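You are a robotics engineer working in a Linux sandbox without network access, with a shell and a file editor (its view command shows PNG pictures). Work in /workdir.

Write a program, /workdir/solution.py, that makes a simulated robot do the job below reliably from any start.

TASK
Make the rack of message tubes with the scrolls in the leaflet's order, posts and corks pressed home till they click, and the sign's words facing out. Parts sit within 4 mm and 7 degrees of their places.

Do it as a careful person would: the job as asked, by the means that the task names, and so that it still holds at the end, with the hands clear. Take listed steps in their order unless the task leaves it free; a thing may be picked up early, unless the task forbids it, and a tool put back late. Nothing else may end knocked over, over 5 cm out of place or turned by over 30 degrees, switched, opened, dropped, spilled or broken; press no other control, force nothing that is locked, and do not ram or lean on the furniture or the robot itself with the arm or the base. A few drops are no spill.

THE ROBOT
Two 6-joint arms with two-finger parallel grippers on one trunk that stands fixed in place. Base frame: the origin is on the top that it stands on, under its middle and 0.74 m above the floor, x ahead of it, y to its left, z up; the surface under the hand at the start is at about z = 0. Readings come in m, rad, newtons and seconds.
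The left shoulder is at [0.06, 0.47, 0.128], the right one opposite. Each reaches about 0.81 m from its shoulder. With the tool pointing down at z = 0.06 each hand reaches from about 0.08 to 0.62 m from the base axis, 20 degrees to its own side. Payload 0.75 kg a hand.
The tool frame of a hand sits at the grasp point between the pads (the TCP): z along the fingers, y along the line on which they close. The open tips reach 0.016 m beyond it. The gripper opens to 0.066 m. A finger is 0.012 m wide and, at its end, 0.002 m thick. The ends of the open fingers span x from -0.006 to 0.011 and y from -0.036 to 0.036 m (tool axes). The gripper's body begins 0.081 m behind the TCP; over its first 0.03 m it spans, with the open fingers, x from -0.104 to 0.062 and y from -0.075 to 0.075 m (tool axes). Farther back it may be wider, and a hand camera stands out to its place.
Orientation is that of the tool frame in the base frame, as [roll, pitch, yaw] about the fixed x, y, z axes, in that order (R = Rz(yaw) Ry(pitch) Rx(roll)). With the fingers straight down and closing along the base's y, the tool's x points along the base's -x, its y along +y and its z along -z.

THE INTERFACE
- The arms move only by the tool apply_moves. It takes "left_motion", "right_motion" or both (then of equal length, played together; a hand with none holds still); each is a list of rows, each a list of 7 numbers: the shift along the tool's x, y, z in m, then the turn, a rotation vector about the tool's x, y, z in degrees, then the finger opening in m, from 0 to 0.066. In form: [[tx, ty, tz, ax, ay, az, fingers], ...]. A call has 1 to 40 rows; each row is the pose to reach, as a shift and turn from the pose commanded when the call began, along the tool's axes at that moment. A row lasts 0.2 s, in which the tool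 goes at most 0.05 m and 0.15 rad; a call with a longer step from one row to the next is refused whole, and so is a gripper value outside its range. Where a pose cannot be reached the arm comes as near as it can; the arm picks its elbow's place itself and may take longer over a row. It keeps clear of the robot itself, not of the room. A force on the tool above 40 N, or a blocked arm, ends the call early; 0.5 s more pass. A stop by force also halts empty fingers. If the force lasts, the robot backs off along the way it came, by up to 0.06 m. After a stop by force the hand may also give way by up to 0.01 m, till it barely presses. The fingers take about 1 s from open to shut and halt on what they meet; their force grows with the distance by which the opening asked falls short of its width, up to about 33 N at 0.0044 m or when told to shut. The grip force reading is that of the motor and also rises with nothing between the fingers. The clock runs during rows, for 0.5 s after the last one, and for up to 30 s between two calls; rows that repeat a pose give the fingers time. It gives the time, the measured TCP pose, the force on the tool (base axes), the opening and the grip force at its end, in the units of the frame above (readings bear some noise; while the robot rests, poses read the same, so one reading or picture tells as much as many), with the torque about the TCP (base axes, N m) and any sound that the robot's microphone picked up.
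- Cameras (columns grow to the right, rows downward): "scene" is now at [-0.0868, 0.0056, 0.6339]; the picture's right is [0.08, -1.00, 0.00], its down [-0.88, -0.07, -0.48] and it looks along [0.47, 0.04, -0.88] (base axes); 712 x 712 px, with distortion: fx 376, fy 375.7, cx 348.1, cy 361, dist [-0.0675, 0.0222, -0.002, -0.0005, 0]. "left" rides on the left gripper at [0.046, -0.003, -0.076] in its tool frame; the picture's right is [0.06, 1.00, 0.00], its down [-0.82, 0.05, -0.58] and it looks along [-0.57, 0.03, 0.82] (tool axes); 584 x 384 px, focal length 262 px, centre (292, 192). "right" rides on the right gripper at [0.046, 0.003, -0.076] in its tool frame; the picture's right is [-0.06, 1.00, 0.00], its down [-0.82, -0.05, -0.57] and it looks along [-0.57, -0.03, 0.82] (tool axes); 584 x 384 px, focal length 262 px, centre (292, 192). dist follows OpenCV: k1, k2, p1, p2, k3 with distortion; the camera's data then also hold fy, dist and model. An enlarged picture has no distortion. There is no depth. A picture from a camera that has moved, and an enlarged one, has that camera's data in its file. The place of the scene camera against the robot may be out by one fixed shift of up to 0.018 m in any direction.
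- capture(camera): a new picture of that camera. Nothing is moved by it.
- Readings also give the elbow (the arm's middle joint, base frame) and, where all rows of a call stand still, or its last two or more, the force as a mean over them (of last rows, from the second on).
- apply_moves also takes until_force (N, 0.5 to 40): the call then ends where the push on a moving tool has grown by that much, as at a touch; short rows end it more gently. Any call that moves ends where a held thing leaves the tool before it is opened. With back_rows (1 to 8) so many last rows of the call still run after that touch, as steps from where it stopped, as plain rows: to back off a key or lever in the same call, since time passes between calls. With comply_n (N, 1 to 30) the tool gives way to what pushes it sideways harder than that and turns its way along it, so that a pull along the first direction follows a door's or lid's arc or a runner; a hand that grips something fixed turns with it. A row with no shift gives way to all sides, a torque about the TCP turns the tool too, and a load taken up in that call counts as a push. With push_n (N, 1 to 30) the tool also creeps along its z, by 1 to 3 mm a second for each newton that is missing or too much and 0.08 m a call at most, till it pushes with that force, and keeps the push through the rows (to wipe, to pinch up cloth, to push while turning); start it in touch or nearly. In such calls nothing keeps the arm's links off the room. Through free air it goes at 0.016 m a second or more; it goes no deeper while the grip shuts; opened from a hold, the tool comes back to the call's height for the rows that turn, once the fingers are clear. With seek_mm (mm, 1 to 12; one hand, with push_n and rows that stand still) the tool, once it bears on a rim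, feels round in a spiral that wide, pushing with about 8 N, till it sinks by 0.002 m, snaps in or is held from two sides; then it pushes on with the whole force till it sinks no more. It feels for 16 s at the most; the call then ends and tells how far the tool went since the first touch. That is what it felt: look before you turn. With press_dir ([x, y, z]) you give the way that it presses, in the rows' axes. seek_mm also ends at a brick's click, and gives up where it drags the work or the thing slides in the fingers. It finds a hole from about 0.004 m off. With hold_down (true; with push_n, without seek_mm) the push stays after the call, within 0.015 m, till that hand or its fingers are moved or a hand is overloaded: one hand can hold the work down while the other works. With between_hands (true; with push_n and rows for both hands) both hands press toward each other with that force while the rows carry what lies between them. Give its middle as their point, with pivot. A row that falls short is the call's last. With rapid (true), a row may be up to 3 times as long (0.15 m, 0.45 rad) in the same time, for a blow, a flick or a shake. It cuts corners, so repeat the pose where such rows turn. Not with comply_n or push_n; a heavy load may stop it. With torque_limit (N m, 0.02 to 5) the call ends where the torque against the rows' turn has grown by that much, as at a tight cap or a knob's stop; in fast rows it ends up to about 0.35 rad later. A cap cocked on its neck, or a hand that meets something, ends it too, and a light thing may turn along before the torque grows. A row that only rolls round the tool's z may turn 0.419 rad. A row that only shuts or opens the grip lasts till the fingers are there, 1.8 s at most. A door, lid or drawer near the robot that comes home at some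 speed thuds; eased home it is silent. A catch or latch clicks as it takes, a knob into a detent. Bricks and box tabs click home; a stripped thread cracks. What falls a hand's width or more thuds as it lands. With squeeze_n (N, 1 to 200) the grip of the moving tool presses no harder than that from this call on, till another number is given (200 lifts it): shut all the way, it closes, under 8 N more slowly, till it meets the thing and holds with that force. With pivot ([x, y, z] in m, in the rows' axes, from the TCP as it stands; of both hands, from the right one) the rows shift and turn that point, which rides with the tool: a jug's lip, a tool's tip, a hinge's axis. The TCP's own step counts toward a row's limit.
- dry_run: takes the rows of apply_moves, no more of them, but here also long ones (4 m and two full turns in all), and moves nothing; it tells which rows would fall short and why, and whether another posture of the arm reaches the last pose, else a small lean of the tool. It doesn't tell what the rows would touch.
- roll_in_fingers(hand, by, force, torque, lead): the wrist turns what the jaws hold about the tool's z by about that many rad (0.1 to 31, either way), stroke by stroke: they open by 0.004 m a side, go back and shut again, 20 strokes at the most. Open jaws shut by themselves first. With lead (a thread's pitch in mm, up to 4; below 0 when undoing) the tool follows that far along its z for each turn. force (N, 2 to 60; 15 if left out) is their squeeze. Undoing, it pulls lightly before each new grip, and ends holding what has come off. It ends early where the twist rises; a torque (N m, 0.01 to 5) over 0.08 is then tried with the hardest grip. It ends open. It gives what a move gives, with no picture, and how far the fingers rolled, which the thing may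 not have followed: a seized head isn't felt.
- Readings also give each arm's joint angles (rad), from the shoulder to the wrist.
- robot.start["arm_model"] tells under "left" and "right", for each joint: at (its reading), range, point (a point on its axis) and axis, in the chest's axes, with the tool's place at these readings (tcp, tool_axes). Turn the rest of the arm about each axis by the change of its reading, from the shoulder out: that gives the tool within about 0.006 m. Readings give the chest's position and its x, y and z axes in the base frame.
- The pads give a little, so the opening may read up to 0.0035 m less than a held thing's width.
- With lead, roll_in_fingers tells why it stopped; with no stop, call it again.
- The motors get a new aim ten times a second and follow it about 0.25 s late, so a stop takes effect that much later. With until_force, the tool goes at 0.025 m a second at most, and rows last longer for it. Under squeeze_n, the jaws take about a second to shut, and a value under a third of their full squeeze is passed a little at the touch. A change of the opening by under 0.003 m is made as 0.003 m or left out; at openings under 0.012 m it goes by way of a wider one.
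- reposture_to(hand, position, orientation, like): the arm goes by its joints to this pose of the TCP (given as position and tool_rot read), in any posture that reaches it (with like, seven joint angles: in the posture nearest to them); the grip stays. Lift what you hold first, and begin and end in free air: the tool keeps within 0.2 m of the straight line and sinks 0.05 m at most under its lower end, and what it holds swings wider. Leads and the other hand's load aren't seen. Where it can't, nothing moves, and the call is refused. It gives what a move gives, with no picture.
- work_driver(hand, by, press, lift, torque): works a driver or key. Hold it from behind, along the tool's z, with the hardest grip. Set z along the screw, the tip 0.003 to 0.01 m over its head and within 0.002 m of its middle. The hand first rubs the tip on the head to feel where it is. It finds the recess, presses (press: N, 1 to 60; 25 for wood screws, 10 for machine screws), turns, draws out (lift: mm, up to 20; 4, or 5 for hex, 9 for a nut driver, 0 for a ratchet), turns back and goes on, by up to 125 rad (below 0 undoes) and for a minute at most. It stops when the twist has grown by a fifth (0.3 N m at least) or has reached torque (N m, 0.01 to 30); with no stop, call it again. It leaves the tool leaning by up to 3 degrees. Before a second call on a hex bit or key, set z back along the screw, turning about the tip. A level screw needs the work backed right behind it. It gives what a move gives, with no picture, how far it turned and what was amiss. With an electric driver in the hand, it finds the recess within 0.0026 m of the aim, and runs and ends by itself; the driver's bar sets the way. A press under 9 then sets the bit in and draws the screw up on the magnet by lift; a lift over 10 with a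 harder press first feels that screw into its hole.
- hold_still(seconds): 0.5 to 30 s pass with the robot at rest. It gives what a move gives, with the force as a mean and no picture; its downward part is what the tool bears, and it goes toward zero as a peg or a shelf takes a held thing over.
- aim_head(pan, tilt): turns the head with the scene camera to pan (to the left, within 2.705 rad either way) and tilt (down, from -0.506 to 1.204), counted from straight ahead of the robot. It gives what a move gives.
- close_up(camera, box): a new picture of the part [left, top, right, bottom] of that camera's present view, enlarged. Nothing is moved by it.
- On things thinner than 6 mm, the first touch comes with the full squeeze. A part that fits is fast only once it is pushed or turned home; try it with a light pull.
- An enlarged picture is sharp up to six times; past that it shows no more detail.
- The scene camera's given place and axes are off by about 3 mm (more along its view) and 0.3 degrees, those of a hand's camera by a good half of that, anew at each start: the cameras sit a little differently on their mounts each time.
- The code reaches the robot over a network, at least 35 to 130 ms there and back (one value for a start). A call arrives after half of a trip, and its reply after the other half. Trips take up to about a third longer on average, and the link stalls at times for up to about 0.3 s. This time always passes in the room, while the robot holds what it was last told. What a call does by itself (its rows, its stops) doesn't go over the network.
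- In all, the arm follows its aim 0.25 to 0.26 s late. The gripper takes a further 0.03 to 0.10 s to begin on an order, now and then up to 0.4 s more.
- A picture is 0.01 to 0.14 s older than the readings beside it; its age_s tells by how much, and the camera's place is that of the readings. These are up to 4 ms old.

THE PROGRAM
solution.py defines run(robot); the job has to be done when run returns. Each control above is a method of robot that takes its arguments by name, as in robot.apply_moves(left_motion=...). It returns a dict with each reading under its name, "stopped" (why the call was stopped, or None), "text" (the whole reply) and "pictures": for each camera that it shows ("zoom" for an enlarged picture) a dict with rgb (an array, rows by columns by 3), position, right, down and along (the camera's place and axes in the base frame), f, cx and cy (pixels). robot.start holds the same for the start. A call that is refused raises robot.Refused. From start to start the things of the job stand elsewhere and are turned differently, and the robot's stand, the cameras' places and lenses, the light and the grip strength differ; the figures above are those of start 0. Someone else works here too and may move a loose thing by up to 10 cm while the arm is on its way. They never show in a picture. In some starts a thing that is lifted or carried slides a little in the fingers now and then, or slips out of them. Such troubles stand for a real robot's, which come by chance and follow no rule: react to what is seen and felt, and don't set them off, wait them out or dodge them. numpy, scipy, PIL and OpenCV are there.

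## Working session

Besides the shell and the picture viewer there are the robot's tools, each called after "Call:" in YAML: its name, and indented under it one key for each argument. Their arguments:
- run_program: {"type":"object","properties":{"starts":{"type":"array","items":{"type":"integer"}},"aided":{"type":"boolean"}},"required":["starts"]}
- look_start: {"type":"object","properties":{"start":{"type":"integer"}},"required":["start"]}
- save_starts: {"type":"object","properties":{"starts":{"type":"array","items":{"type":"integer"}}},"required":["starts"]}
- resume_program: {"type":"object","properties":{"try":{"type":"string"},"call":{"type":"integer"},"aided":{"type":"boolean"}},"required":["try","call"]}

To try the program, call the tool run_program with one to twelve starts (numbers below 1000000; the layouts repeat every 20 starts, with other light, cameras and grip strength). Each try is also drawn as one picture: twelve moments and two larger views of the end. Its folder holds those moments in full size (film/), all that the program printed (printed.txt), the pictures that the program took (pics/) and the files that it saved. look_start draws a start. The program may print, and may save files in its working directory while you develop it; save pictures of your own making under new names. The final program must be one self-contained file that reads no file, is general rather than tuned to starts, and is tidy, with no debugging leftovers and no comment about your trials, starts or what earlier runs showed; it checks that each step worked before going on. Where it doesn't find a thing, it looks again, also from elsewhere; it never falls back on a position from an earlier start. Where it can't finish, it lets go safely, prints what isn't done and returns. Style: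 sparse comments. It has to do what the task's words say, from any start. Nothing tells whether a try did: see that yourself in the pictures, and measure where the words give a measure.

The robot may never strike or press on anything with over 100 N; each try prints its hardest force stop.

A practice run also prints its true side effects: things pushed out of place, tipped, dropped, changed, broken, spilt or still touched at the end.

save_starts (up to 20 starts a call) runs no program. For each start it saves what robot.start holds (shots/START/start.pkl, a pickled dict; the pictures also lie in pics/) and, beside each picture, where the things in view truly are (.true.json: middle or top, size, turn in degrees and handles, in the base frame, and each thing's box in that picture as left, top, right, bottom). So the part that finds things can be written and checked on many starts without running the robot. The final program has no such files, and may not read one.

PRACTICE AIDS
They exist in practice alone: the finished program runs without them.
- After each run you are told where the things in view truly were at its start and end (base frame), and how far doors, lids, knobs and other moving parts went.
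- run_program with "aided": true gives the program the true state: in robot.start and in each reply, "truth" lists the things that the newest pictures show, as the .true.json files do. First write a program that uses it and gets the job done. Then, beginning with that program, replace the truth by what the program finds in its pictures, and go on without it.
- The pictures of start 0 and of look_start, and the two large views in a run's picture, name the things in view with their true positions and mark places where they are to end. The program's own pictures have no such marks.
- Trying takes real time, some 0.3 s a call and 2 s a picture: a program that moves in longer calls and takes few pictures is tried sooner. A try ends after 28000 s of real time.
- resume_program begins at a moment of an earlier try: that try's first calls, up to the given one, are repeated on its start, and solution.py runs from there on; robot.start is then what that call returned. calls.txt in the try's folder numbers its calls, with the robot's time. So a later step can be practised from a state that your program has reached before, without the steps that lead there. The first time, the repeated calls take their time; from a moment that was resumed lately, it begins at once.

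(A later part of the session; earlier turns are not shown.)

View /workdir/v/all.png

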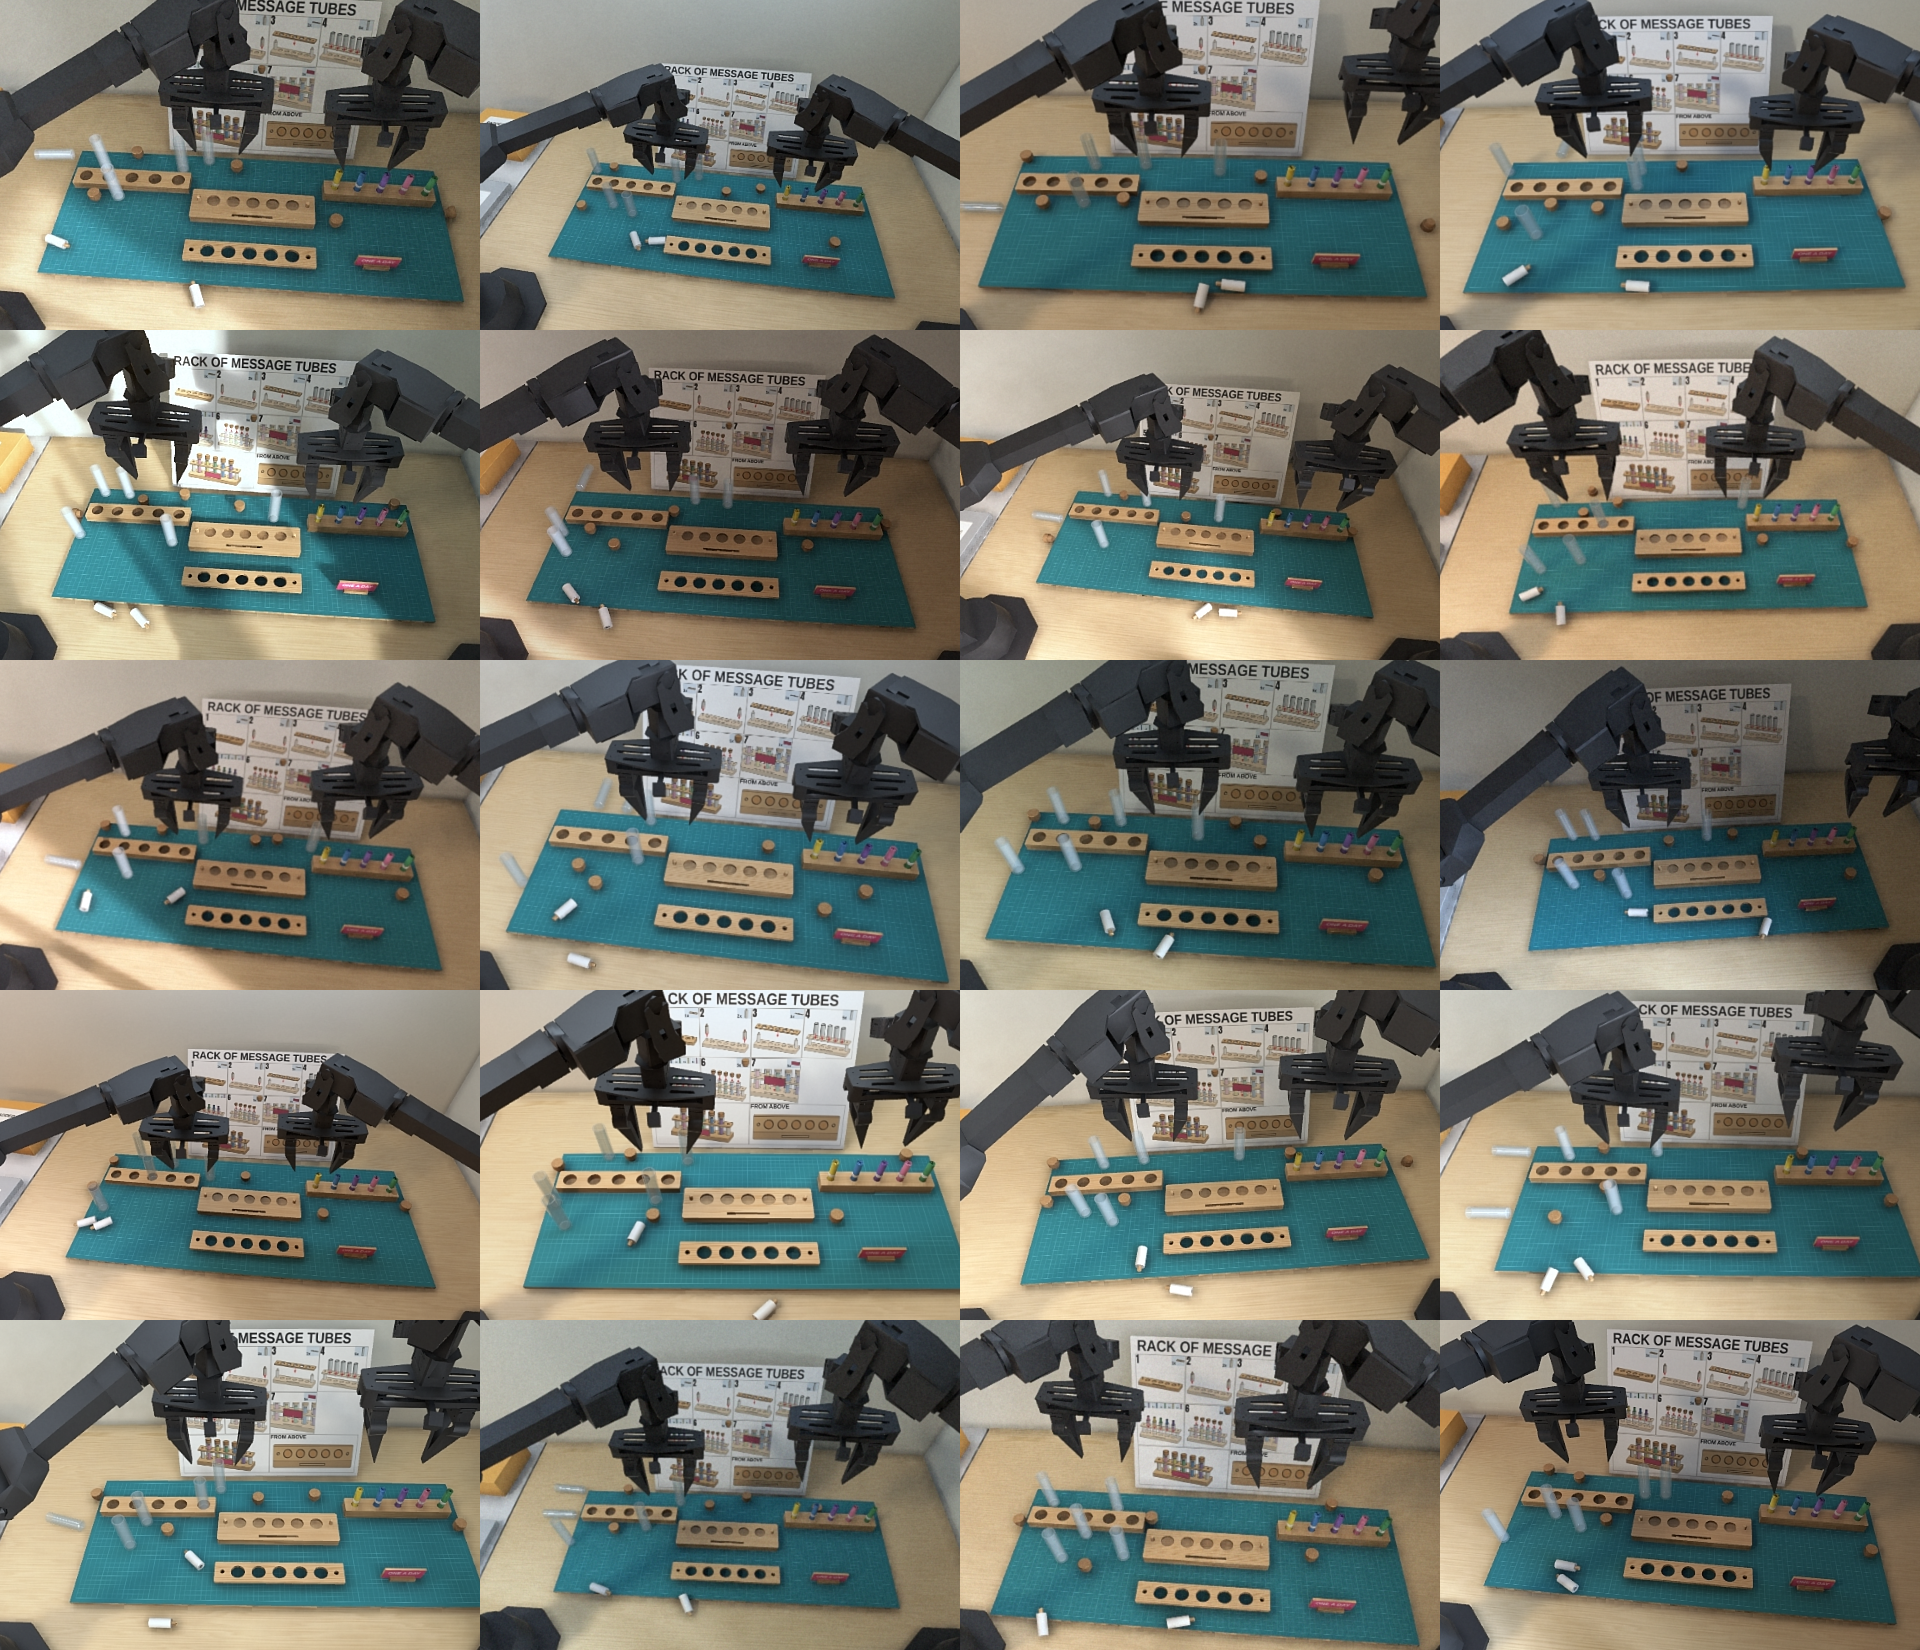

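```bash
cd /workdir; cat > solution.py <<'E'
import numpy as np, pickle
from scipy.spatial.transform import Rotation as Rot
def proj(p,P):
    d=np.array(P)-p['position']; z=d@p['along']
    return np.array([d@p['right']/z*p['f']+p['cx'], d@p['down']/z*p['f']+p['cy']])
def run(robot):
    print(robot.start['text']); print(robot.start.get('truth'))
    print([a for a in dir(robot) if not a.startswith('_')])
    r=robot.reposture_to(hand='left',position=[0.25,0.45,0.30],orientation=[np.pi,0,np.pi]); print(r['text'])
    r=robot.reposture_to(hand='right',position=[0.25,-0.45,0.30],orientation=[np.pi,0,np.pi]); print(r['text'])
    r=robot.aim_head(pan=0,tilt=0.85); print(r['text'], r['pictures'].keys())
    r=robot.capture(camera='scene'); p=r['pictures']['scene']; print(r['text'])
    def zoom(P,h):
        u,v=proj(p,P)
        r=robot.close_up(camera='scene',box=[int(u-h),int(v-h),int(u+h),int(v+h)])
        print(r['text']); print({k:(v if k!='rgb' else v.shape) for k,v in r['pictures']['zoom'].items()})
    zoom([0.62,0.015,0.12],90)
    zoom([0.62,0.07,0.15],45)
    zoom([0.62,-0.05,0.15],45)
    zoom([0.62,0.07,0.06],45)
    zoom([0.35,0.015,0.02],80)
    zoom([0.35,-0.24,0.02],80)
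    zoom([0.42,0.3,0.02],90)
    zoom([0.185,0.107,0.01],25)
    r=robot.dry_run(left_motion=[[0,0,0.1,0,0,0,0.06],[0,0,1,0,0,0,0.06]]); print(r)
E
```

```text
(no output)
```

Call:
run_program:
  starts: [0]
  aided: true

```text
start 0: the program ran to its end; ended at 5 s after 13 calls; force stops 0; side effects: none; picture: runs/003_start0/film.png
truly, at the start (base frame, m): rack top plate middle [0.27, 0.015, 0.021], turned -90.0 degrees; message tube middle [0.475, 0.343, 0.053], turned 100.0 degrees; pink message scroll middle [0.437, -0.292, 0.046], turned -90.0 degrees; message tube middle [0.507, 0.474, 0.012], turned -176.0 degrees; yellow message scroll middle [0.437, -0.151, 0.046], turned -90.0 degrees; message tube middle [0.396, 0.298, 0.053], turned 178.0 degrees; green message scroll middle [0.437, -0.339, 0.046], turned -90.0 degrees; message tube middle [0.509, 0.118, 0.053], turned 161.0 degrees; blue message scroll middle [0.437, -0.198, 0.046], turned -90.0 degrees; message tube middle [0.481, 0.172, 0.053], turned -111.0 degrees; purple message scroll middle [0.437, -0.245, 0.046], turned -90.0 degrees; rack sign middle [0.27, -0.225, 0.025], turned -90.0 degrees; rack post middle [0.185, 0.107, 0.011], turned -71.0 degrees; rack post middle [0.27, 0.388, 0.019], turned 162.0 degrees; cork stopper middle [0.389, 0.345, 0.021], turned -18.0 degrees; cork stopper middle [0.514, 0.279, 0.021], turned 39.0 degrees
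truly, at the end (base frame, m): rack top plate middle [0.27, 0.015, 0.021], turned -90.0 degrees; message tube middle [0.475, 0.343, 0.053], turned 100.0 degrees; pink message scroll middle [0.437, -0.292, 0.046], turned -90.0 degrees; message tube middle [0.507, 0.474, 0.012], turned -176.0 degrees; yellow message scroll middle [0.437, -0.151, 0.046], turned -90.0 degrees; message tube middle [0.396, 0.298, 0.053], turned 178.0 degrees; green message scroll middle [0.437, -0.339, 0.046], turned -90.0 degrees; message tube middle [0.509, 0.118, 0.053], turned 161.0 degrees; blue message scroll middle [0.437, -0.198, 0.046], turned -90.0 degrees; message tube middle [0.481, 0.172, 0.053], turned -111.0 degrees; purple message scroll middle [0.437, -0.245, 0.046], turned -90.0 degrees; rack sign middle [0.27, -0.225, 0.025], turned -90.0 degrees; rack post middle [0.185, 0.107, 0.011], turned -71.0 degrees; rack post middle [0.27, 0.388, 0.019], turned 162.0 degrees; cork stopper middle [0.389, 0.345, 0.021], turned -18.0 degrees; cork stopper middle [0.514, 0.279, 0.021], turned 39.0 degrees
 joint 2 at its end (1 is at the shoulder); short by 0.397 m and 0.0 rad; no clear posture reaches the last pose from here)', 'truth': [{'name': 'rack top plate', 'centre': [0.27, 0.015, 0.021], 'size': [0.25, 0.044, 0.006], 'yaw': -90.0, 'tilt': 0, 'foot_top_z': [0.018, 0.024]}, {'name': 'message tube', 'centre': [0.475, 0.343, 0.053], 'size': [0.026, 0.024, 0.085], 'yaw': 100.0, 'tilt': 0, 'foot_top_z': [0.01, 0.095]}, {'name': 'pink message scroll', 'centre': [0.437, -0.292, 0.046], 'size': [0.013, 0.013, 0.066], 'yaw': -90.0, 'tilt': 0, 'foot_top_z': [0.013, 0.079]}, {'name': 'message tube', 'centre': [0.507, 0.474, 0.012], 'size': [0.026, 0.024, 0.085], 'yaw': -176.0, 'tilt':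 90, 'foot_top_z': [-0.005, 0.03]}, {'name': 'yellow message scroll', 'centre': [0.437, -0.151, 0.046], 'size': [0.013, 0.013, 0.066], 'yaw': -90.0, 'tilt': 0, 'foot_top_z': [0.013, 0.079]}, {'name': 'message tube', 'centre': [0.396, 0.298, 0.053], 'size': [0.026, 0.024, 0.085], 'yaw': 178.0, 'tilt': 0, 'foot_top_z': [0.01, 0.095]}, {'name': 'green message scroll', 'centre': [0.437, -0.339, 0.046], 'size': [0.013, 0.013, 0.066], 'yaw': -90.0, 'tilt': 0, 'foot_top_z': [0.013, 0.079]}, {'name': 'message tube', 'centre': [0.509, 0.118, 0.053], 'size': [0.026, 0.024, 0.085], 'yaw': 161.0, 'tilt': 0, 'foot_top_z': [0.01, 0.095]}, {'name': 'blue message scroll', 'centre': [0.437, -0.198, 0.046], 'size': [0.013, 0.013, 0.066], 'yaw': -90.0, 'tilt': 0, 'foot_top_z': [0.013, 0.079]}, {'name': 'message tube', 'centre': [0.481, 0.172, 0.053], 'size': [0.026, 0.024, 0.085], 'yaw': -111.0, 'tilt': 0, 'foot_top_z': [0.01, 0.095]}, {'name': 'purple message scroll', 'centre': [0.437, -0.245, 0.046], 'size': [0.013, 0.013, 0.066], 'yaw': -90.0, 'tilt': 0, 'foot_top_z': [0.013, 0.079]}, {'name': 'rack sign', 'centre': [0.27, -0.225, 0.025], 'size': [0.08, 0.005, 0.03], 'yaw': -90.0, 'tilt': 0, 'foot_top_z': [0.01, 0.04]}, {'name': 'rack post', 'centre': [0.185, 0.107, 0.011], 'size': [0.018, 0.018, 0.05], 'yaw': -71.0, 'tilt': 83, 'foot_top_z': [-0.003, 0.026]}, {'name': 'rack post', 'centre': [0.27, 0.388, 0.019], 'size': [0.018, 0.018, 0.05], 'yaw': 162.0, 'tilt': 90, 'foot_top_z': [0.008, 0.03]}, {'name': 'cork stopper', 'centre': [0.389, 0.345, 0.021], 'size': [0.026, 0.025, 0.021], 'yaw': -18.0, 'tilt': 0, 'foot_top_z': [0.01, 0.031]}, {'name': 'cork stopper', 'centre': [0.514, 0.279, 0.021], 'size': [0.026, 0.025, 0.021], 'yaw': 39.0, 'tilt': 0, 'foot_top_z': [0.01, 0.031]}], 'pictures':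 {}}
```

```bash
cd /workdir; ls -R runs/003_start0; cat runs/003_start0/calls.txt; cut -c1-600 runs/003_start0/printed.txt | sed -n '19,200p' | grep -v -E "^(left_|right_)(ft|wrist|gripper|elbow)" | head -90
```

```text
runs/003_start0:
calls.txt
film
film.png
pics
printed.txt
solution.py

runs/003_start0/film:
00_0s.png
01_0s.png
02_0s.png
03_5s.png
04_5s.png
05_5s.png
06_5s.png
07_5s.png
08_5s.png
09_5s.png
10_5s.png
11_5s.png

runs/003_start0/pics:
000_left.json
000_left.png
000_right.json
000_right.png
000_scene.json
000_scene.png
004_scene.json
004_scene.png
005_zoom.json
005_zoom.png
006_zoom.json
006_zoom.png
007_zoom.json
007_zoom.png
008_zoom.json
008_zoom.png
009_zoom.json
009_zoom.png
010_zoom.json
010_zoom.png
011_zoom.json
011_zoom.png
012_zoom.json
012_zoom.png
1 1.9 s reposture_to
2 3.5 s reposture_to
3 4.7 s aim_head
4 4.7 s capture
5 4.8 s close_up
6 4.8 s close_up
7 4.9 s close_up
8 5.0 s close_up
9 5.0 s close_up
10 5.1 s close_up
11 5.1 s close_up
12 5.2 s close_up
13 5.2 s dry_run
chest axes: [[1.0, 0.0, 0.0], [0.0, 1.0, 0.0], [0.0, 0.0, 1.0]]
head pan, tilt: [0.075, 1.075]
[{'name': 'rack top plate', 'centre': [0.27, 0.015, 0.021], 'size': [0.25, 0.044, 0.006], 'yaw': -90.0, 'tilt': 0, 'foot_top_z': [0.018, 0.024]}, {'name': 'message tube', 'centre': [0.475, 0.343, 0.053], 'size': [0.026, 0.024, 0.085], 'yaw': 100.0, 'tilt': 0, 'foot_top_z': [0.01, 0.095]}, {'name': 'pink message scroll', 'centre': [0.437, -0.292, 0.046], 'size': [0.013, 0.013, 0.066], 'yaw': -90.0, 'tilt': 0, 'foot_top_z': [0.013, 0.079]}, {'name': 'message tube', 'centre': [0.507, 0.474, 0.012], 'size': [0.026, 0.024, 0.085], 'yaw': -176.0, 'tilt': 90, 'foot_top_z': [-0.005, 0.03]}, {'name': '
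['Refused', 'start']
t: 1.9
left_position: [0.2542, 0.4489, 0.2975]
left_tool_rot: [3.141, -0.012, 3.14]
left_joint angles: [0.106, -0.501, 0.0, 1.812, 0.002, 1.845, 0.105]
right_position: [0.3224, -0.1463, 0.2236]
right_tool_rot: [-3.131, -0.007, -3.14]
right_joint angles: [0.89, 0.204, 0.0, 1.321, 0.0, 1.628, 0.888]
chest position: [0.0001, -0.0, 0.1281]
chest axes: [[1.0, 0.0001, 0.0], [-0.0001, 1.0, 0.0], [0.0, 0.0, 1.0]]
head pan, tilt: [0.075, 1.075]
t: 3.5
left_position: [0.2536, 0.4493, 0.2967]
left_tool_rot: [3.142, -0.016, -3.141]
left_joint angles: [0.105, -0.503, 0.0, 1.813, 0.002, 1.847, 0.105]
right_position: [0.255, -0.4484, 0.2975]
right_tool_rot: [-3.14, -0.014, 3.14]
right_joint angles: [0.11, -0.497, 0.0, 1.808, 0.0, 1.847, 0.112]
chest position: [0.0001, -0.0, 0.1281]
chest axes: [[1.0, -0.0001, 0.0], [0.0001, 1.0, 0.0], [0.0, 0.0, 1.0]]
head pan, tilt: [0.075, 1.075]
t: 4.7
left_position: [0.2534, 0.4494, 0.2966]
left_tool_rot: [3.142, -0.016, -3.141]
left_joint angles: [0.105, -0.503, 0.0, 1.815, 0.002, 1.847, 0.105]
right_position: [0.2546, -0.4487, 0.2972]
right_tool_rot: [-3.14, -0.015, 3.14]
right_joint angles: [0.108, -0.499, 0.0, 1.81, 0.0, 1.847, 0.11]
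chest position: [0.0001, -0.0, 0.1281]
chest axes: [[1.0, 0.0, 0.0], [0.0, 1.0, 0.0], [0.0, 0.0, 1.0]]
head pan, tilt: [0.0, 0.848] dict_keys([])
taken
3.90 times; it has an f, cx and cy of its own
{'position': array([-0.0699, -0.    ,  0.6525]), 'right': array([-5.e-04, -1.e+00,  0.e+00]), 'down': array([-7.503e-01,  4.000e-04, -6.611e-01]), 'along': array([ 6.611e-01, -3.000e-04, -7.503e-01]), 'f': 1466.9, 'cx': 383.9, 'cy': 644.9, 'age_s': 0.054, 'rgb': (712, 712, 3)}
7.82 times; it has an f, cx and cy of its own
{'position': array([-0.0699, -0.    ,  0.6525]), 'right': array([-5.e-04, -1.e+00,  0.e+00]), 'down': array([-7.503e-01,  4.000e-04, -6.611e-01]), 'along': array([ 6.611e-01, -3.000e-04, -7.503e-01]), 'f': 2940.8, 'cx': 608.9, 'cy': 1017.2, 'age_s': 0.047, 'rgb': (712, 712, 3)}
7.82 times; it has an f, cx and cy of its own
{'position': array([-0.0699, -0.    ,  0.6525]), 'right': array([-5.e-04, -1.e+00,  0.e+00]), 'down': array([-7.503e-01,  4.000e-04, -6.611e-01]), 'along': array([ 6.611e-01, -3.000e-04, -7.503e-01]), 'f': 2940.8, 'cx': 182.8, 'cy': 1017.2, 'age_s': 0.03, 'rgb': (712, 712, 3)}
7.86 times; it has an f, cx and cy of its own
{'position': array([-0.0699, -0.    ,  0.6525]), 'right': array([-5.e-04, -1.e+00,  0.e+00]), 'down': array([-7.503e-01,  4.000e-04, -6.611e-01]), 'along': array([ 6.611e-01, -3.000e-04, -7.503e-01]), 'f': 2954.9, 'cx': 593.7, 'cy': 774.8, 'age_s': 0.023, 'rgb': (712, 712, 3)}
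4.40 times; it has an f, cx and cy of its own
{'position': array([-0.0699, -0.    ,  0.6525]), 'right': array([-5.e-04, -1.e+00,  0.e+00]), 'down': array([-7.503e-01,  4.000e-04, -6.611e-01]), 'along': array([ 6.611e-01, -3.000e-04, -7.503e-01]), 'f': 1652.7, 'cx': 392.0, 'cy': 127.5, 'age_s': 0.039, 'rgb': (712, 712, 3)}
4.30 times; it has an f, cx and cy of its own
{'position': array([-0.0699, -0.    ,  0.6525]), 'right': array([-5.e-04, -1.e+00,  0.e+00]), 'down': array([-7.503e-01,  4.000e-04, -6.611e-01]), 'along': array([ 6.611e-01, -3.000e-04, -7.503e-01]), 'f': 1618.0, 'cx': -167.8, 'cy': 128.4, 'age_s': 0.032, 'rgb': (712, 712, 3)}
3.81 times; it has an f, cx and cy of its own
{'position': array([-0.0699, -0.    ,  0.6525]), 'right': array([-5.e-04, -1.e+00,  0.e+00]), 'down': array([-7.503e-01,  4.000e-04, -6.611e-01]), 'along': array([ 6.611e-01, -3.000e-04, -7.503e-01]), 'f': 1434.1, 'cx': 910.9, 'cy': 263.4, 'age_s': 0.049, 'rgb': (712, 712, 3)}
13.69 times; it has an f, cx and cy of its own
{'position': array([-0.0699, -0.    ,  0.6525]), 'right': array([-5.e-04, -1.e+00,  0.e+00]), 'down': array([-7.503e-01,  4.000e-04, -6.611e-01]), 'along': array([ 6.611e-01, -3.000e-04, -7.503e-01]), 'f': 5148.8, 'cx': 1217.9, 'cy': -1506.3, 'age_s': 0.032, 'rgb': (712, 712, 3)}
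{'stopped': None, 'text': 'left hand would fall short: row 2 (row 2: joint 2 at its end (1 is at the shoulder); short by 0.397 m and 0.0 rad; no clear posture reaches the last pose from here)', 'left hand would fall short': 'row 2 (row 2: joint 2 at its end (1 is at the shoulder); short by 0.397 m and 0.0 rad; no clear posture reaches the last pose from here)', 'truth': [{'name': 'rack top plate', 'centre': [0.27, 0.015, 0.021], 'size': [0.25, 0.044, 0.006], 'yaw': -90.0, 'tilt': 0, 'foot_top_z': [0.018, 0.024]}, {'name': 'message tube', 'centre': [0.475, 0.343, 0.053], 'size': [0.026, 0.024, 
```

View /workdir/runs/003_start0/film.png

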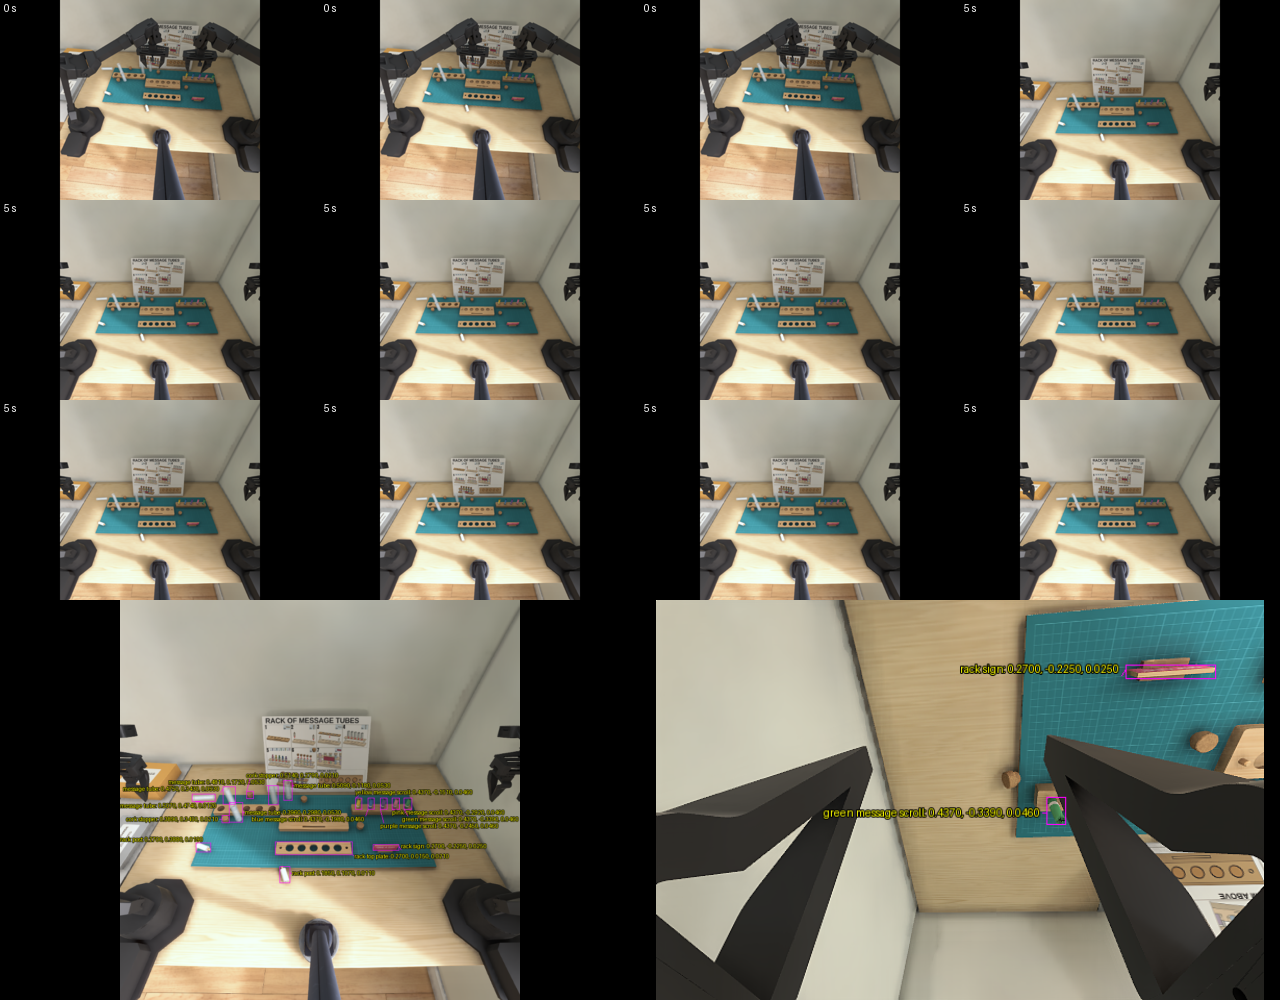

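```bash
cd /workdir; cat > mont.py <<'E'
import sys
from PIL import Image, ImageDraw
out,cols,scale=sys.argv[1],int(sys.argv[2]),float(sys.argv[3])
ims=[Image.open(f).convert('RGB') for f in sys.argv[4:]]
ims=[i.resize((int(i.width*scale),int(i.height*scale)),Image.LANCZOS) for i in ims]
w=max(i.width for i in ims);h=max(i.height for i in ims)
rows=(len(ims)+cols-1)//cols
W=Image.new('RGB',(w*cols,h*rows))
for k,i in enumerate(ims):
    W.paste(i,((k%cols)*w,(k//cols)*h)); ImageDraw.Draw(W).text(((k%cols)*w+3,(k//cols)*h+3),sys.argv[4+k].split('/')[-1][:-4],fill=(255,255,0))
W.save(out)
E
cd runs/003_start0/pics; python3 /workdir/mont.py /workdir/v/a.png 2 1 005_zoom.png 006_zoom.png 007_zoom.png 008_zoom.png;  python3 /workdir/mont.py /workdir/v/b.png 2 1 009_zoom.png 010_zoom.png 011_zoom.png 012_zoom.png
```

```text
(no output)
```

View /workdir/v/a.png

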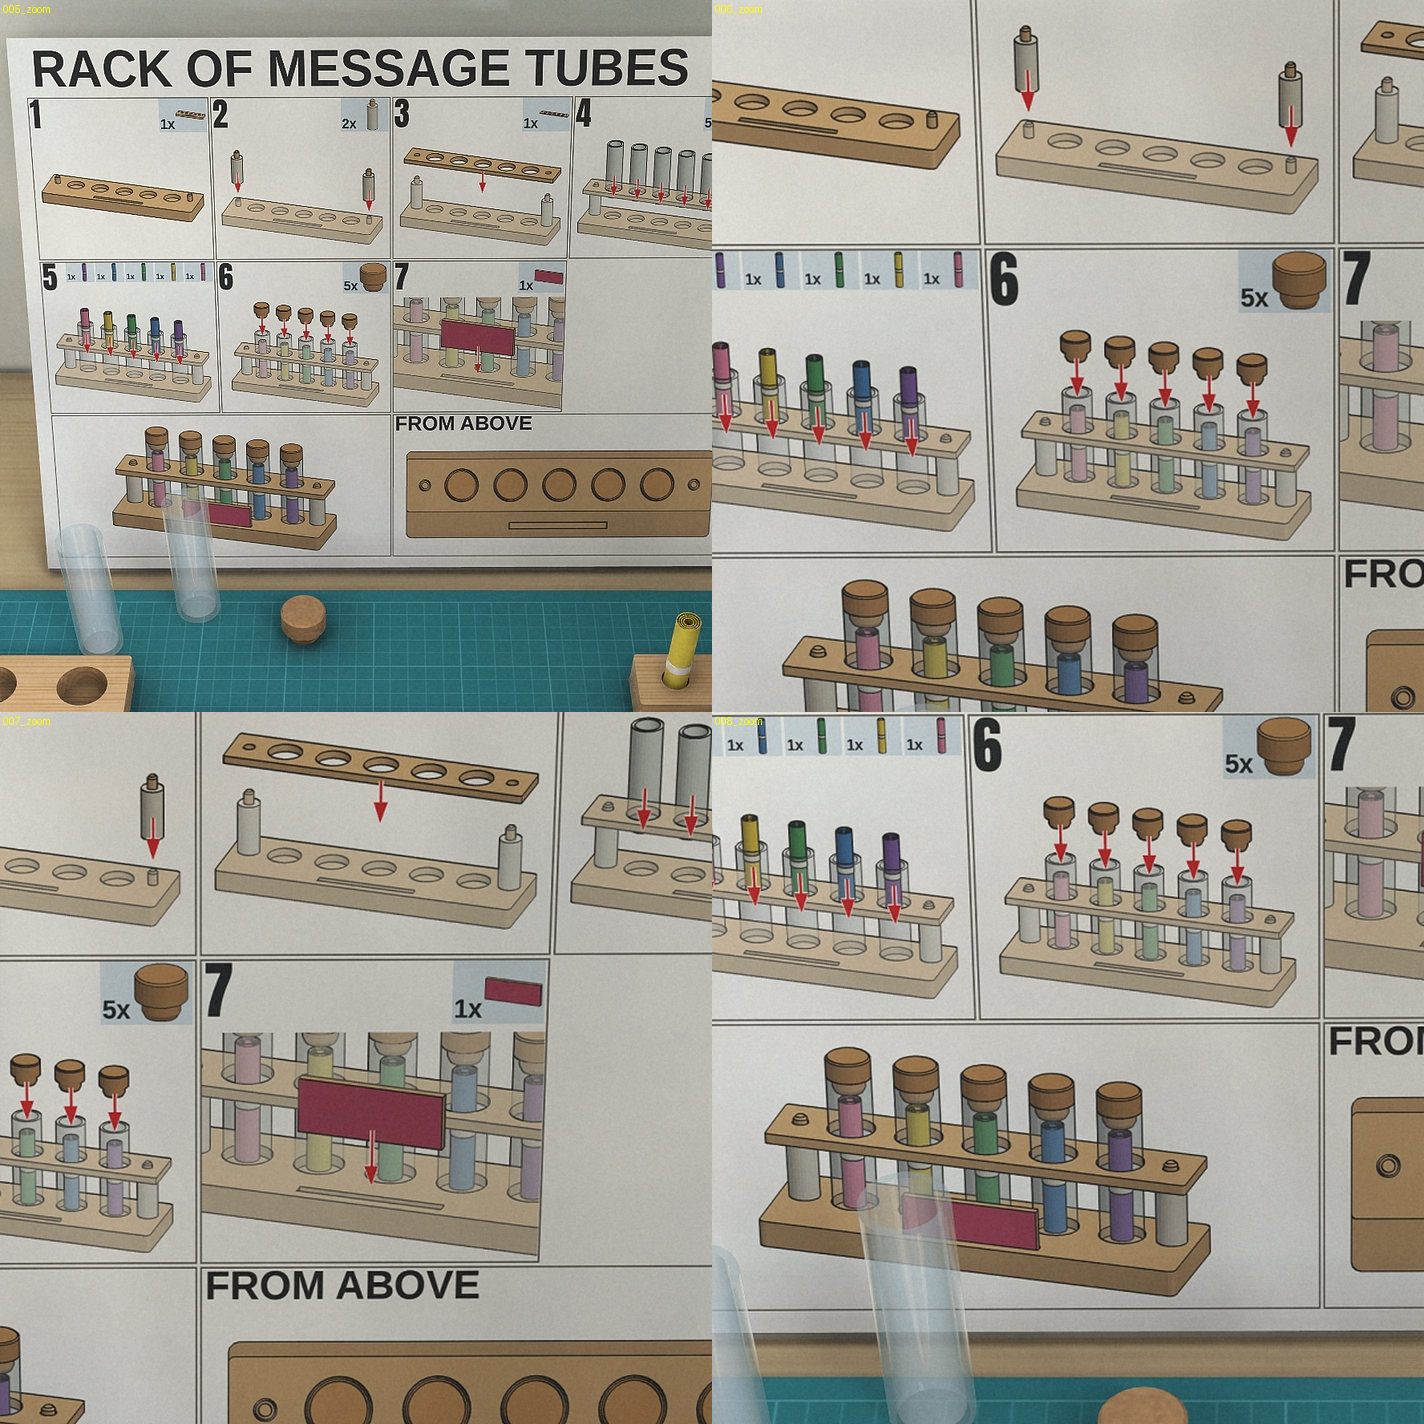

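View /workdir/v/b.png

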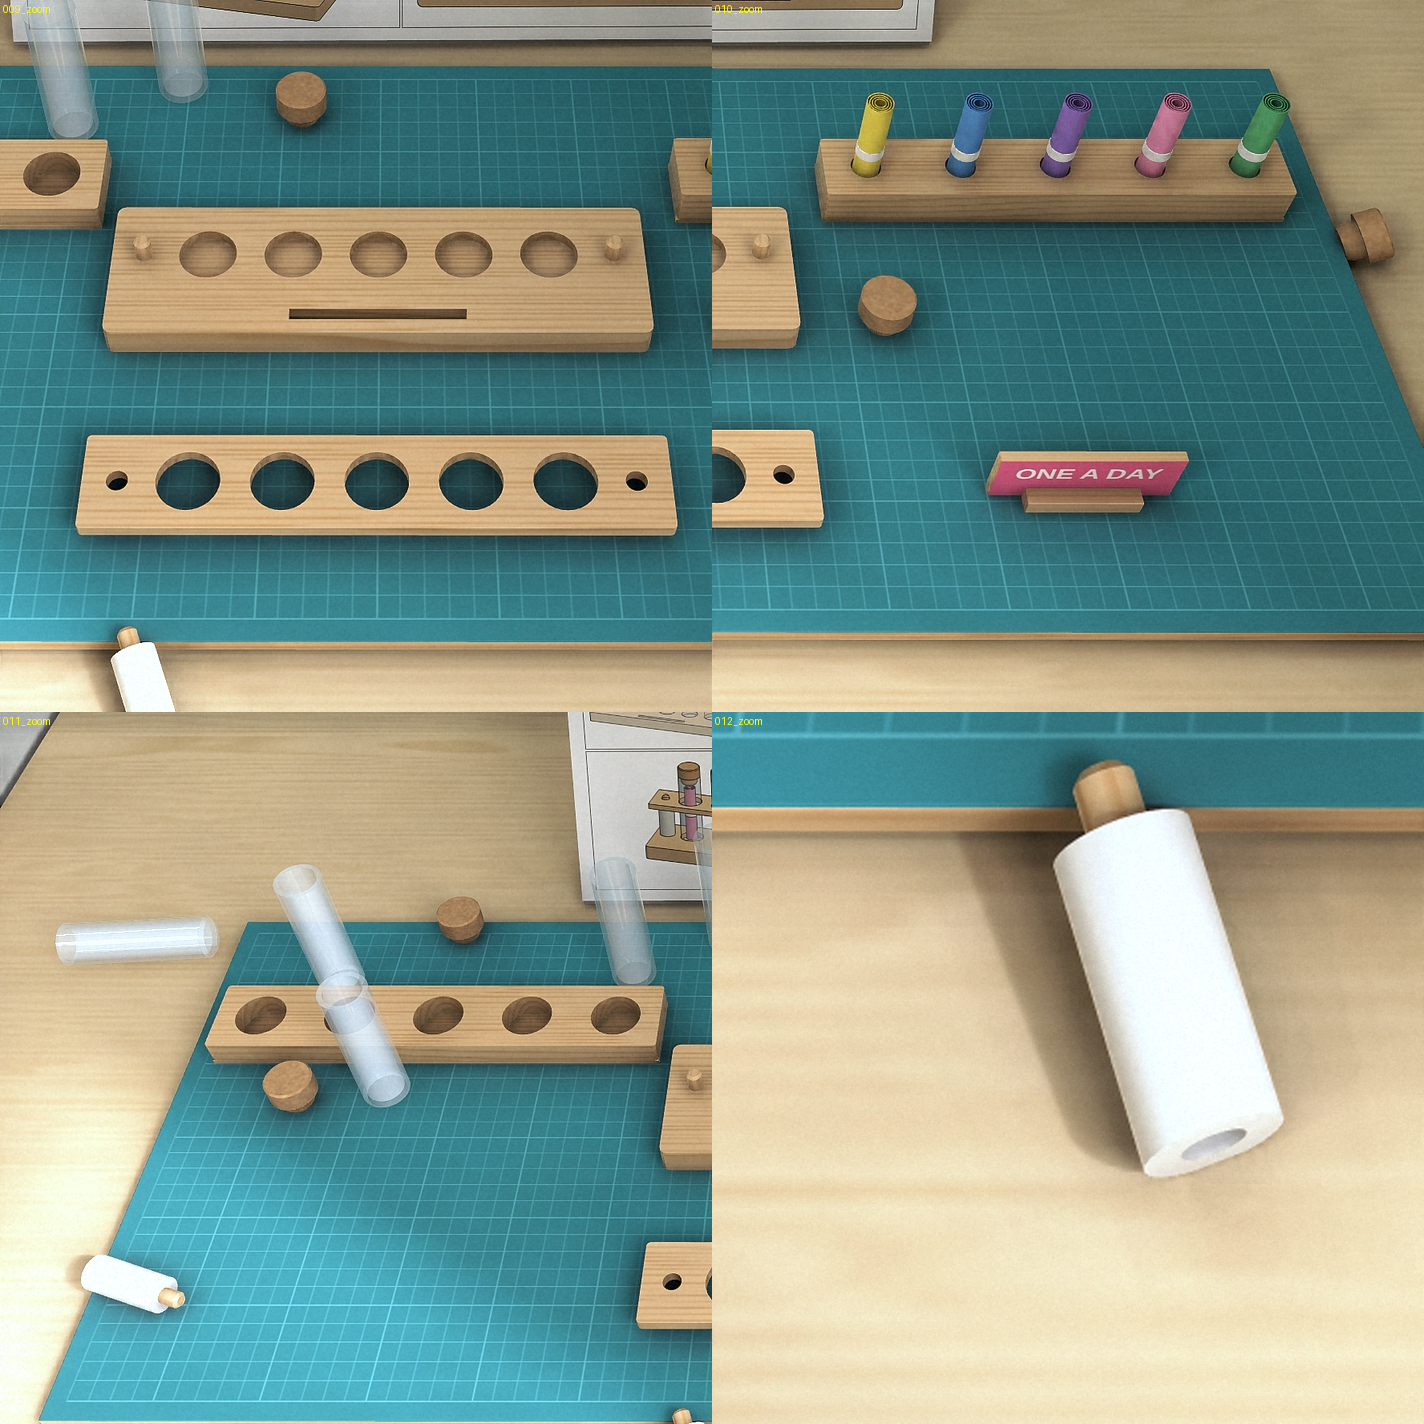

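```bash
cd /workdir; cat > solution.py <<'E'
import numpy as np, pickle, time, os
from scipy.spatial.transform import Rotation as Rot
def proj(p,P):
    d=np.array(P)-p['position']; z=d@p['along']
    return np.array([d@p['right']/z*p['f']+p['cx'], d@p['down']/z*p['f']+p['cy']])
def run(robot):
    log=[]
    print(os.getcwd(), os.cpu_count())
    def call(n,**k):
        t=time.time(); r=getattr(robot,n)(**k)
        print(n,'%.2f'%(time.time()-t),r.get('t'),list(r['pictures']),r['stopped'],r.get('left_position'),r.get('left_tool_rot'),r.get('left_joint angles'),r.get('left_ft_force'))
        log.append((n,k,{a:b for a,b in r.items() if a!='pictures'}))
        return r
    call('reposture_to',hand='right',position=[0.25,-0.45,0.30],orientation=[np.pi,0,np.pi])
    call('aim_head',pan=0.3,tilt=0.8)
    r=call('capture',camera='scene'); p=r['pictures']['scene']
    def zoom(P,h):
        u,v=proj(p,P)
        call('close_up',camera='scene',box=[int(u-h),int(v-h),int(u+h),int(v+h)])
    P=np.array([0.3,0.12,0.2])
    al=P-p['position']; al/=np.linalg.norm(al)
    rt=np.cross(al,[0,0,1]); rt/=np.linalg.norm(rt); dn=np.cross(al,rt)
    for k,(x,z) in enumerate([(dn,rt),(-al,rt)]):
        R=np.c_[x,np.cross(z,x),z]
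        for w in (0.066,0.0):
            if w>0: call('reposture_to',hand='left',position=list(P),orientation=list(Rot.from_matrix(R).as_euler('xyz')))
            r=call('apply_moves',left_motion=[[0,0,0,0,0,0,w]]*3)
            if k==0 and w==0: print(r['text'])
            zoom(P-0.07*z,85)
        call('apply_moves',left_motion=[[0,0,0,0,0,0,0.066]])
    call('reposture_to',hand='left',position=[0.33,0.15,0.16],orientation=[np.pi,0,np.pi])
    for i in range(4): call('hold_still',seconds=1)
    for i in range(6): call('apply_moves',left_motion=[[0,0.001,0,0,0,0,0.066]])
    for i in range(6): call('apply_moves',left_motion=[[0,-0.001,0,0,0,0,0.066]])
    for i in range(6): call('apply_moves',left_motion=[[0,0,0.001,0,0,0,0.066]])
    for i in range(6): call('apply_moves',left_motion=[[0,0,-0.001,0,0,0,0.066]])
    r=call('close_up',camera='left',box=[192,40,392,240]); print(r['pictures']['zoom']['rgb'].shape, r['text'])
    r=call('close_up',camera='left',box=[0,0,584,384]); print(r['pictures']['zoom']['rgb'].shape, r['text'])
    r=call('close_up',camera='left',box=[0,0,584,200]); print(r['pictures']['zoom']['rgb'].shape, r['text'])
    pickle.dump(log,open('log.pkl','wb'))
E
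```

```text
(no output)
```

Call:
run_program:
  starts: [0]

```text
start 0: the program ran to its end; ended at 46 s after 47 calls; force stops 0; side effects: none; picture: runs/004_start0/film.png
truly, at the start (base frame, m): rack top plate middle [0.27, 0.015, 0.021], turned -90.0 degrees; message tube middle [0.475, 0.343, 0.053], turned 100.0 degrees; pink message scroll middle [0.437, -0.292, 0.046], turned -90.0 degrees; message tube middle [0.507, 0.474, 0.012], turned -176.0 degrees; yellow message scroll middle [0.437, -0.151, 0.046], turned -90.0 degrees; message tube middle [0.396, 0.298, 0.053], turned 178.0 degrees; green message scroll middle [0.437, -0.339, 0.046], turned -90.0 degrees; message tube middle [0.509, 0.118, 0.053], turned 161.0 degrees; blue message scroll middle [0.437, -0.198, 0.046], turned -90.0 degrees; message tube middle [0.481, 0.172, 0.053], turned -111.0 degrees; purple message scroll middle [0.437, -0.245, 0.046], turned -90.0 degrees; rack sign middle [0.27, -0.225, 0.025], turned -90.0 degrees; rack post middle [0.185, 0.107, 0.011], turned -71.0 degrees; rack post middle [0.27, 0.388, 0.019], turned 162.0 degrees; cork stopper middle [0.389, 0.345, 0.021], turned -18.0 degrees; cork stopper middle [0.514, 0.279, 0.021], turned 39.0 degrees
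truly, at the end (base frame, m): rack top plate middle [0.27, 0.015, 0.021], turned -90.0 degrees; message tube middle [0.475, 0.343, 0.053], turned 100.0 degrees; pink message scroll middle [0.437, -0.292, 0.046], turned -90.0 degrees; message tube middle [0.507, 0.474, 0.012], turned -176.0 degrees; yellow message scroll middle [0.437, -0.151, 0.046], turned -90.0 degrees; message tube middle [0.396, 0.298, 0.053], turned 178.0 degrees; green message scroll middle [0.437, -0.339, 0.046], turned -90.0 degrees; message tube middle [0.509, 0.118, 0.053], turned 161.0 degrees; blue message scroll middle [0.437, -0.198, 0.046], turned -90.0 degrees; message tube middle [0.481, 0.172, 0.053], turned -111.0 degrees; purple message scroll middle [0.437, -0.245, 0.046], turned -90.0 degrees; rack sign middle [0.27, -0.225, 0.025], turned -90.0 degrees; rack post middle [0.185, 0.107, 0.011], turned -71.0 degrees; rack post middle [0.27, 0.388, 0.019], turned 162.0 degrees; cork stopper middle [0.389, 0.345, 0.021], turned -18.0 degrees; cork stopper middle [0.514, 0.279, 0.021], turned 39.0 degrees
.408, 0.867] [0.4, -0.1, 0.6]
apply_moves 0.23 35.3 [] None [0.3296, 0.1551, 0.1517] [3.122, -0.016, -3.136] [0.862, 0.223, 0.0, 1.534, 0.0, 1.408, 0.867] [-1.9, 4.2, -2.1]
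apply_moves 0.24 36.1 [] None [0.3295, 0.1548, 0.1519] [3.122, -0.016, -3.136] [0.864, 0.223, 0.0, 1.534, 0.0, 1.408, 0.867] [-8.0, 10.1, -4.9]
apply_moves 0.26 36.9 [] None [0.33, 0.1527, 0.1542] [3.129, -0.011, -3.136] [0.866, 0.223, 0.0, 1.525, 0.0, 1.408, 0.869] [-9.7, 12.0, -5.6]
apply_moves 0.26 37.6 [] None [0.3292, 0.152, 0.1542] [3.129, -0.011, -3.138] [0.867, 0.223, 0.0, 1.525, 0.0, 1.408, 0.871] [-2.1, 4.3, 0.9]
apply_moves 0.22 38.4 [] None [0.3292, 0.152, 0.1541] [3.129, -0.011, -3.138] [0.869, 0.225, 0.0, 1.525, 0.0, 1.408, 0.871] [-2.6, 3.8, 2.4]
apply_moves 0.67 39.1 [] None [0.3294, 0.1517, 0.154] [3.131, -0.009, -3.138] [0.869, 0.225, 0.0, 1.525, 0.0, 1.407, 0.871] [-0.5, 1.2, 2.8]
apply_moves 0.25 39.9 [] None [0.3297, 0.1508, 0.154] [3.133, -0.007, -3.138] [0.869, 0.225, 0.0, 1.525, 0.0, 1.403, 0.871] [-0.4, 1.5, 4.3]
apply_moves 0.24 40.6 [] None [0.3298, 0.1508, 0.1533] [3.134, -0.005, -3.138] [0.869, 0.225, 0.0, 1.527, 0.0, 1.4, 0.871] [0.9, -0.8, 5.6]
apply_moves 0.26 41.4 [] None [0.3301, 0.1506, 0.1523] [3.134, -0.005, -3.138] [0.869, 0.225, 0.0, 1.529, 0.0, 1.395, 0.871] [1.7, -2.2, 5.5]
apply_moves 0.25 42.1 [] None [0.33, 0.1506, 0.1521] [3.134, -0.005, -3.138] [0.869, 0.227, 0.0, 1.531, 0.0, 1.395, 0.871] [-3.4, 4.9, 0.2]
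apply_moves 0.25 42.9 [] None [0.3299, 0.1508, 0.152] [3.133, -0.007, -3.138] [0.869, 0.227, 0.0, 1.531, 0.0, 1.396, 0.871] [-5.1, 6.2, -1.8]
apply_moves 0.23 43.6 [] None [0.3296, 0.1511, 0.152] [3.131, -0.009, -3.138] [0.869, 0.227, 0.0, 1.529, 0.0, 1.398, 0.871] [-5.1, 6.7, -2.9]
apply_moves 0.75 44.4 [] None [0.3292, 0.1516, 0.1521] [3.129, -0.011, -3.138] [0.869, 0.227, 0.0, 1.529, 0.0, 1.401, 0.871] [-8.6, 11.1, -4.7]
apply_moves 0.27 45.1 [] None [0.3292, 0.1514, 0.1522] [3.129, -0.011, -3.138] [0.869, 0.227, 0.0, 1.529, 0.0, 1.403, 0.871] [-7.8, 10.3, -4.7]
apply_moves 0.26 45.9 [] None [0.3295, 0.1514, 0.1537] [3.129, -0.011, -3.138] [0.869, 0.227, 0.0, 1.524, 0.0, 1.408, 0.873] [-9.1, 11.6, -5.1]
close_up 0.59 None ['zoom'] None None None None None
(384, 584, 3) 1.92 times; it has an f, cx and cy of its own
close_up 0.42 None ['zoom'] None None None None None
(384, 584, 3) 1.00 times; it has an f, cx and cy of its own
close_up 0.42 None ['zoom'] None None None None None
(384, 584, 3) 1.00 times; it has an f, cx and cy of its own
```

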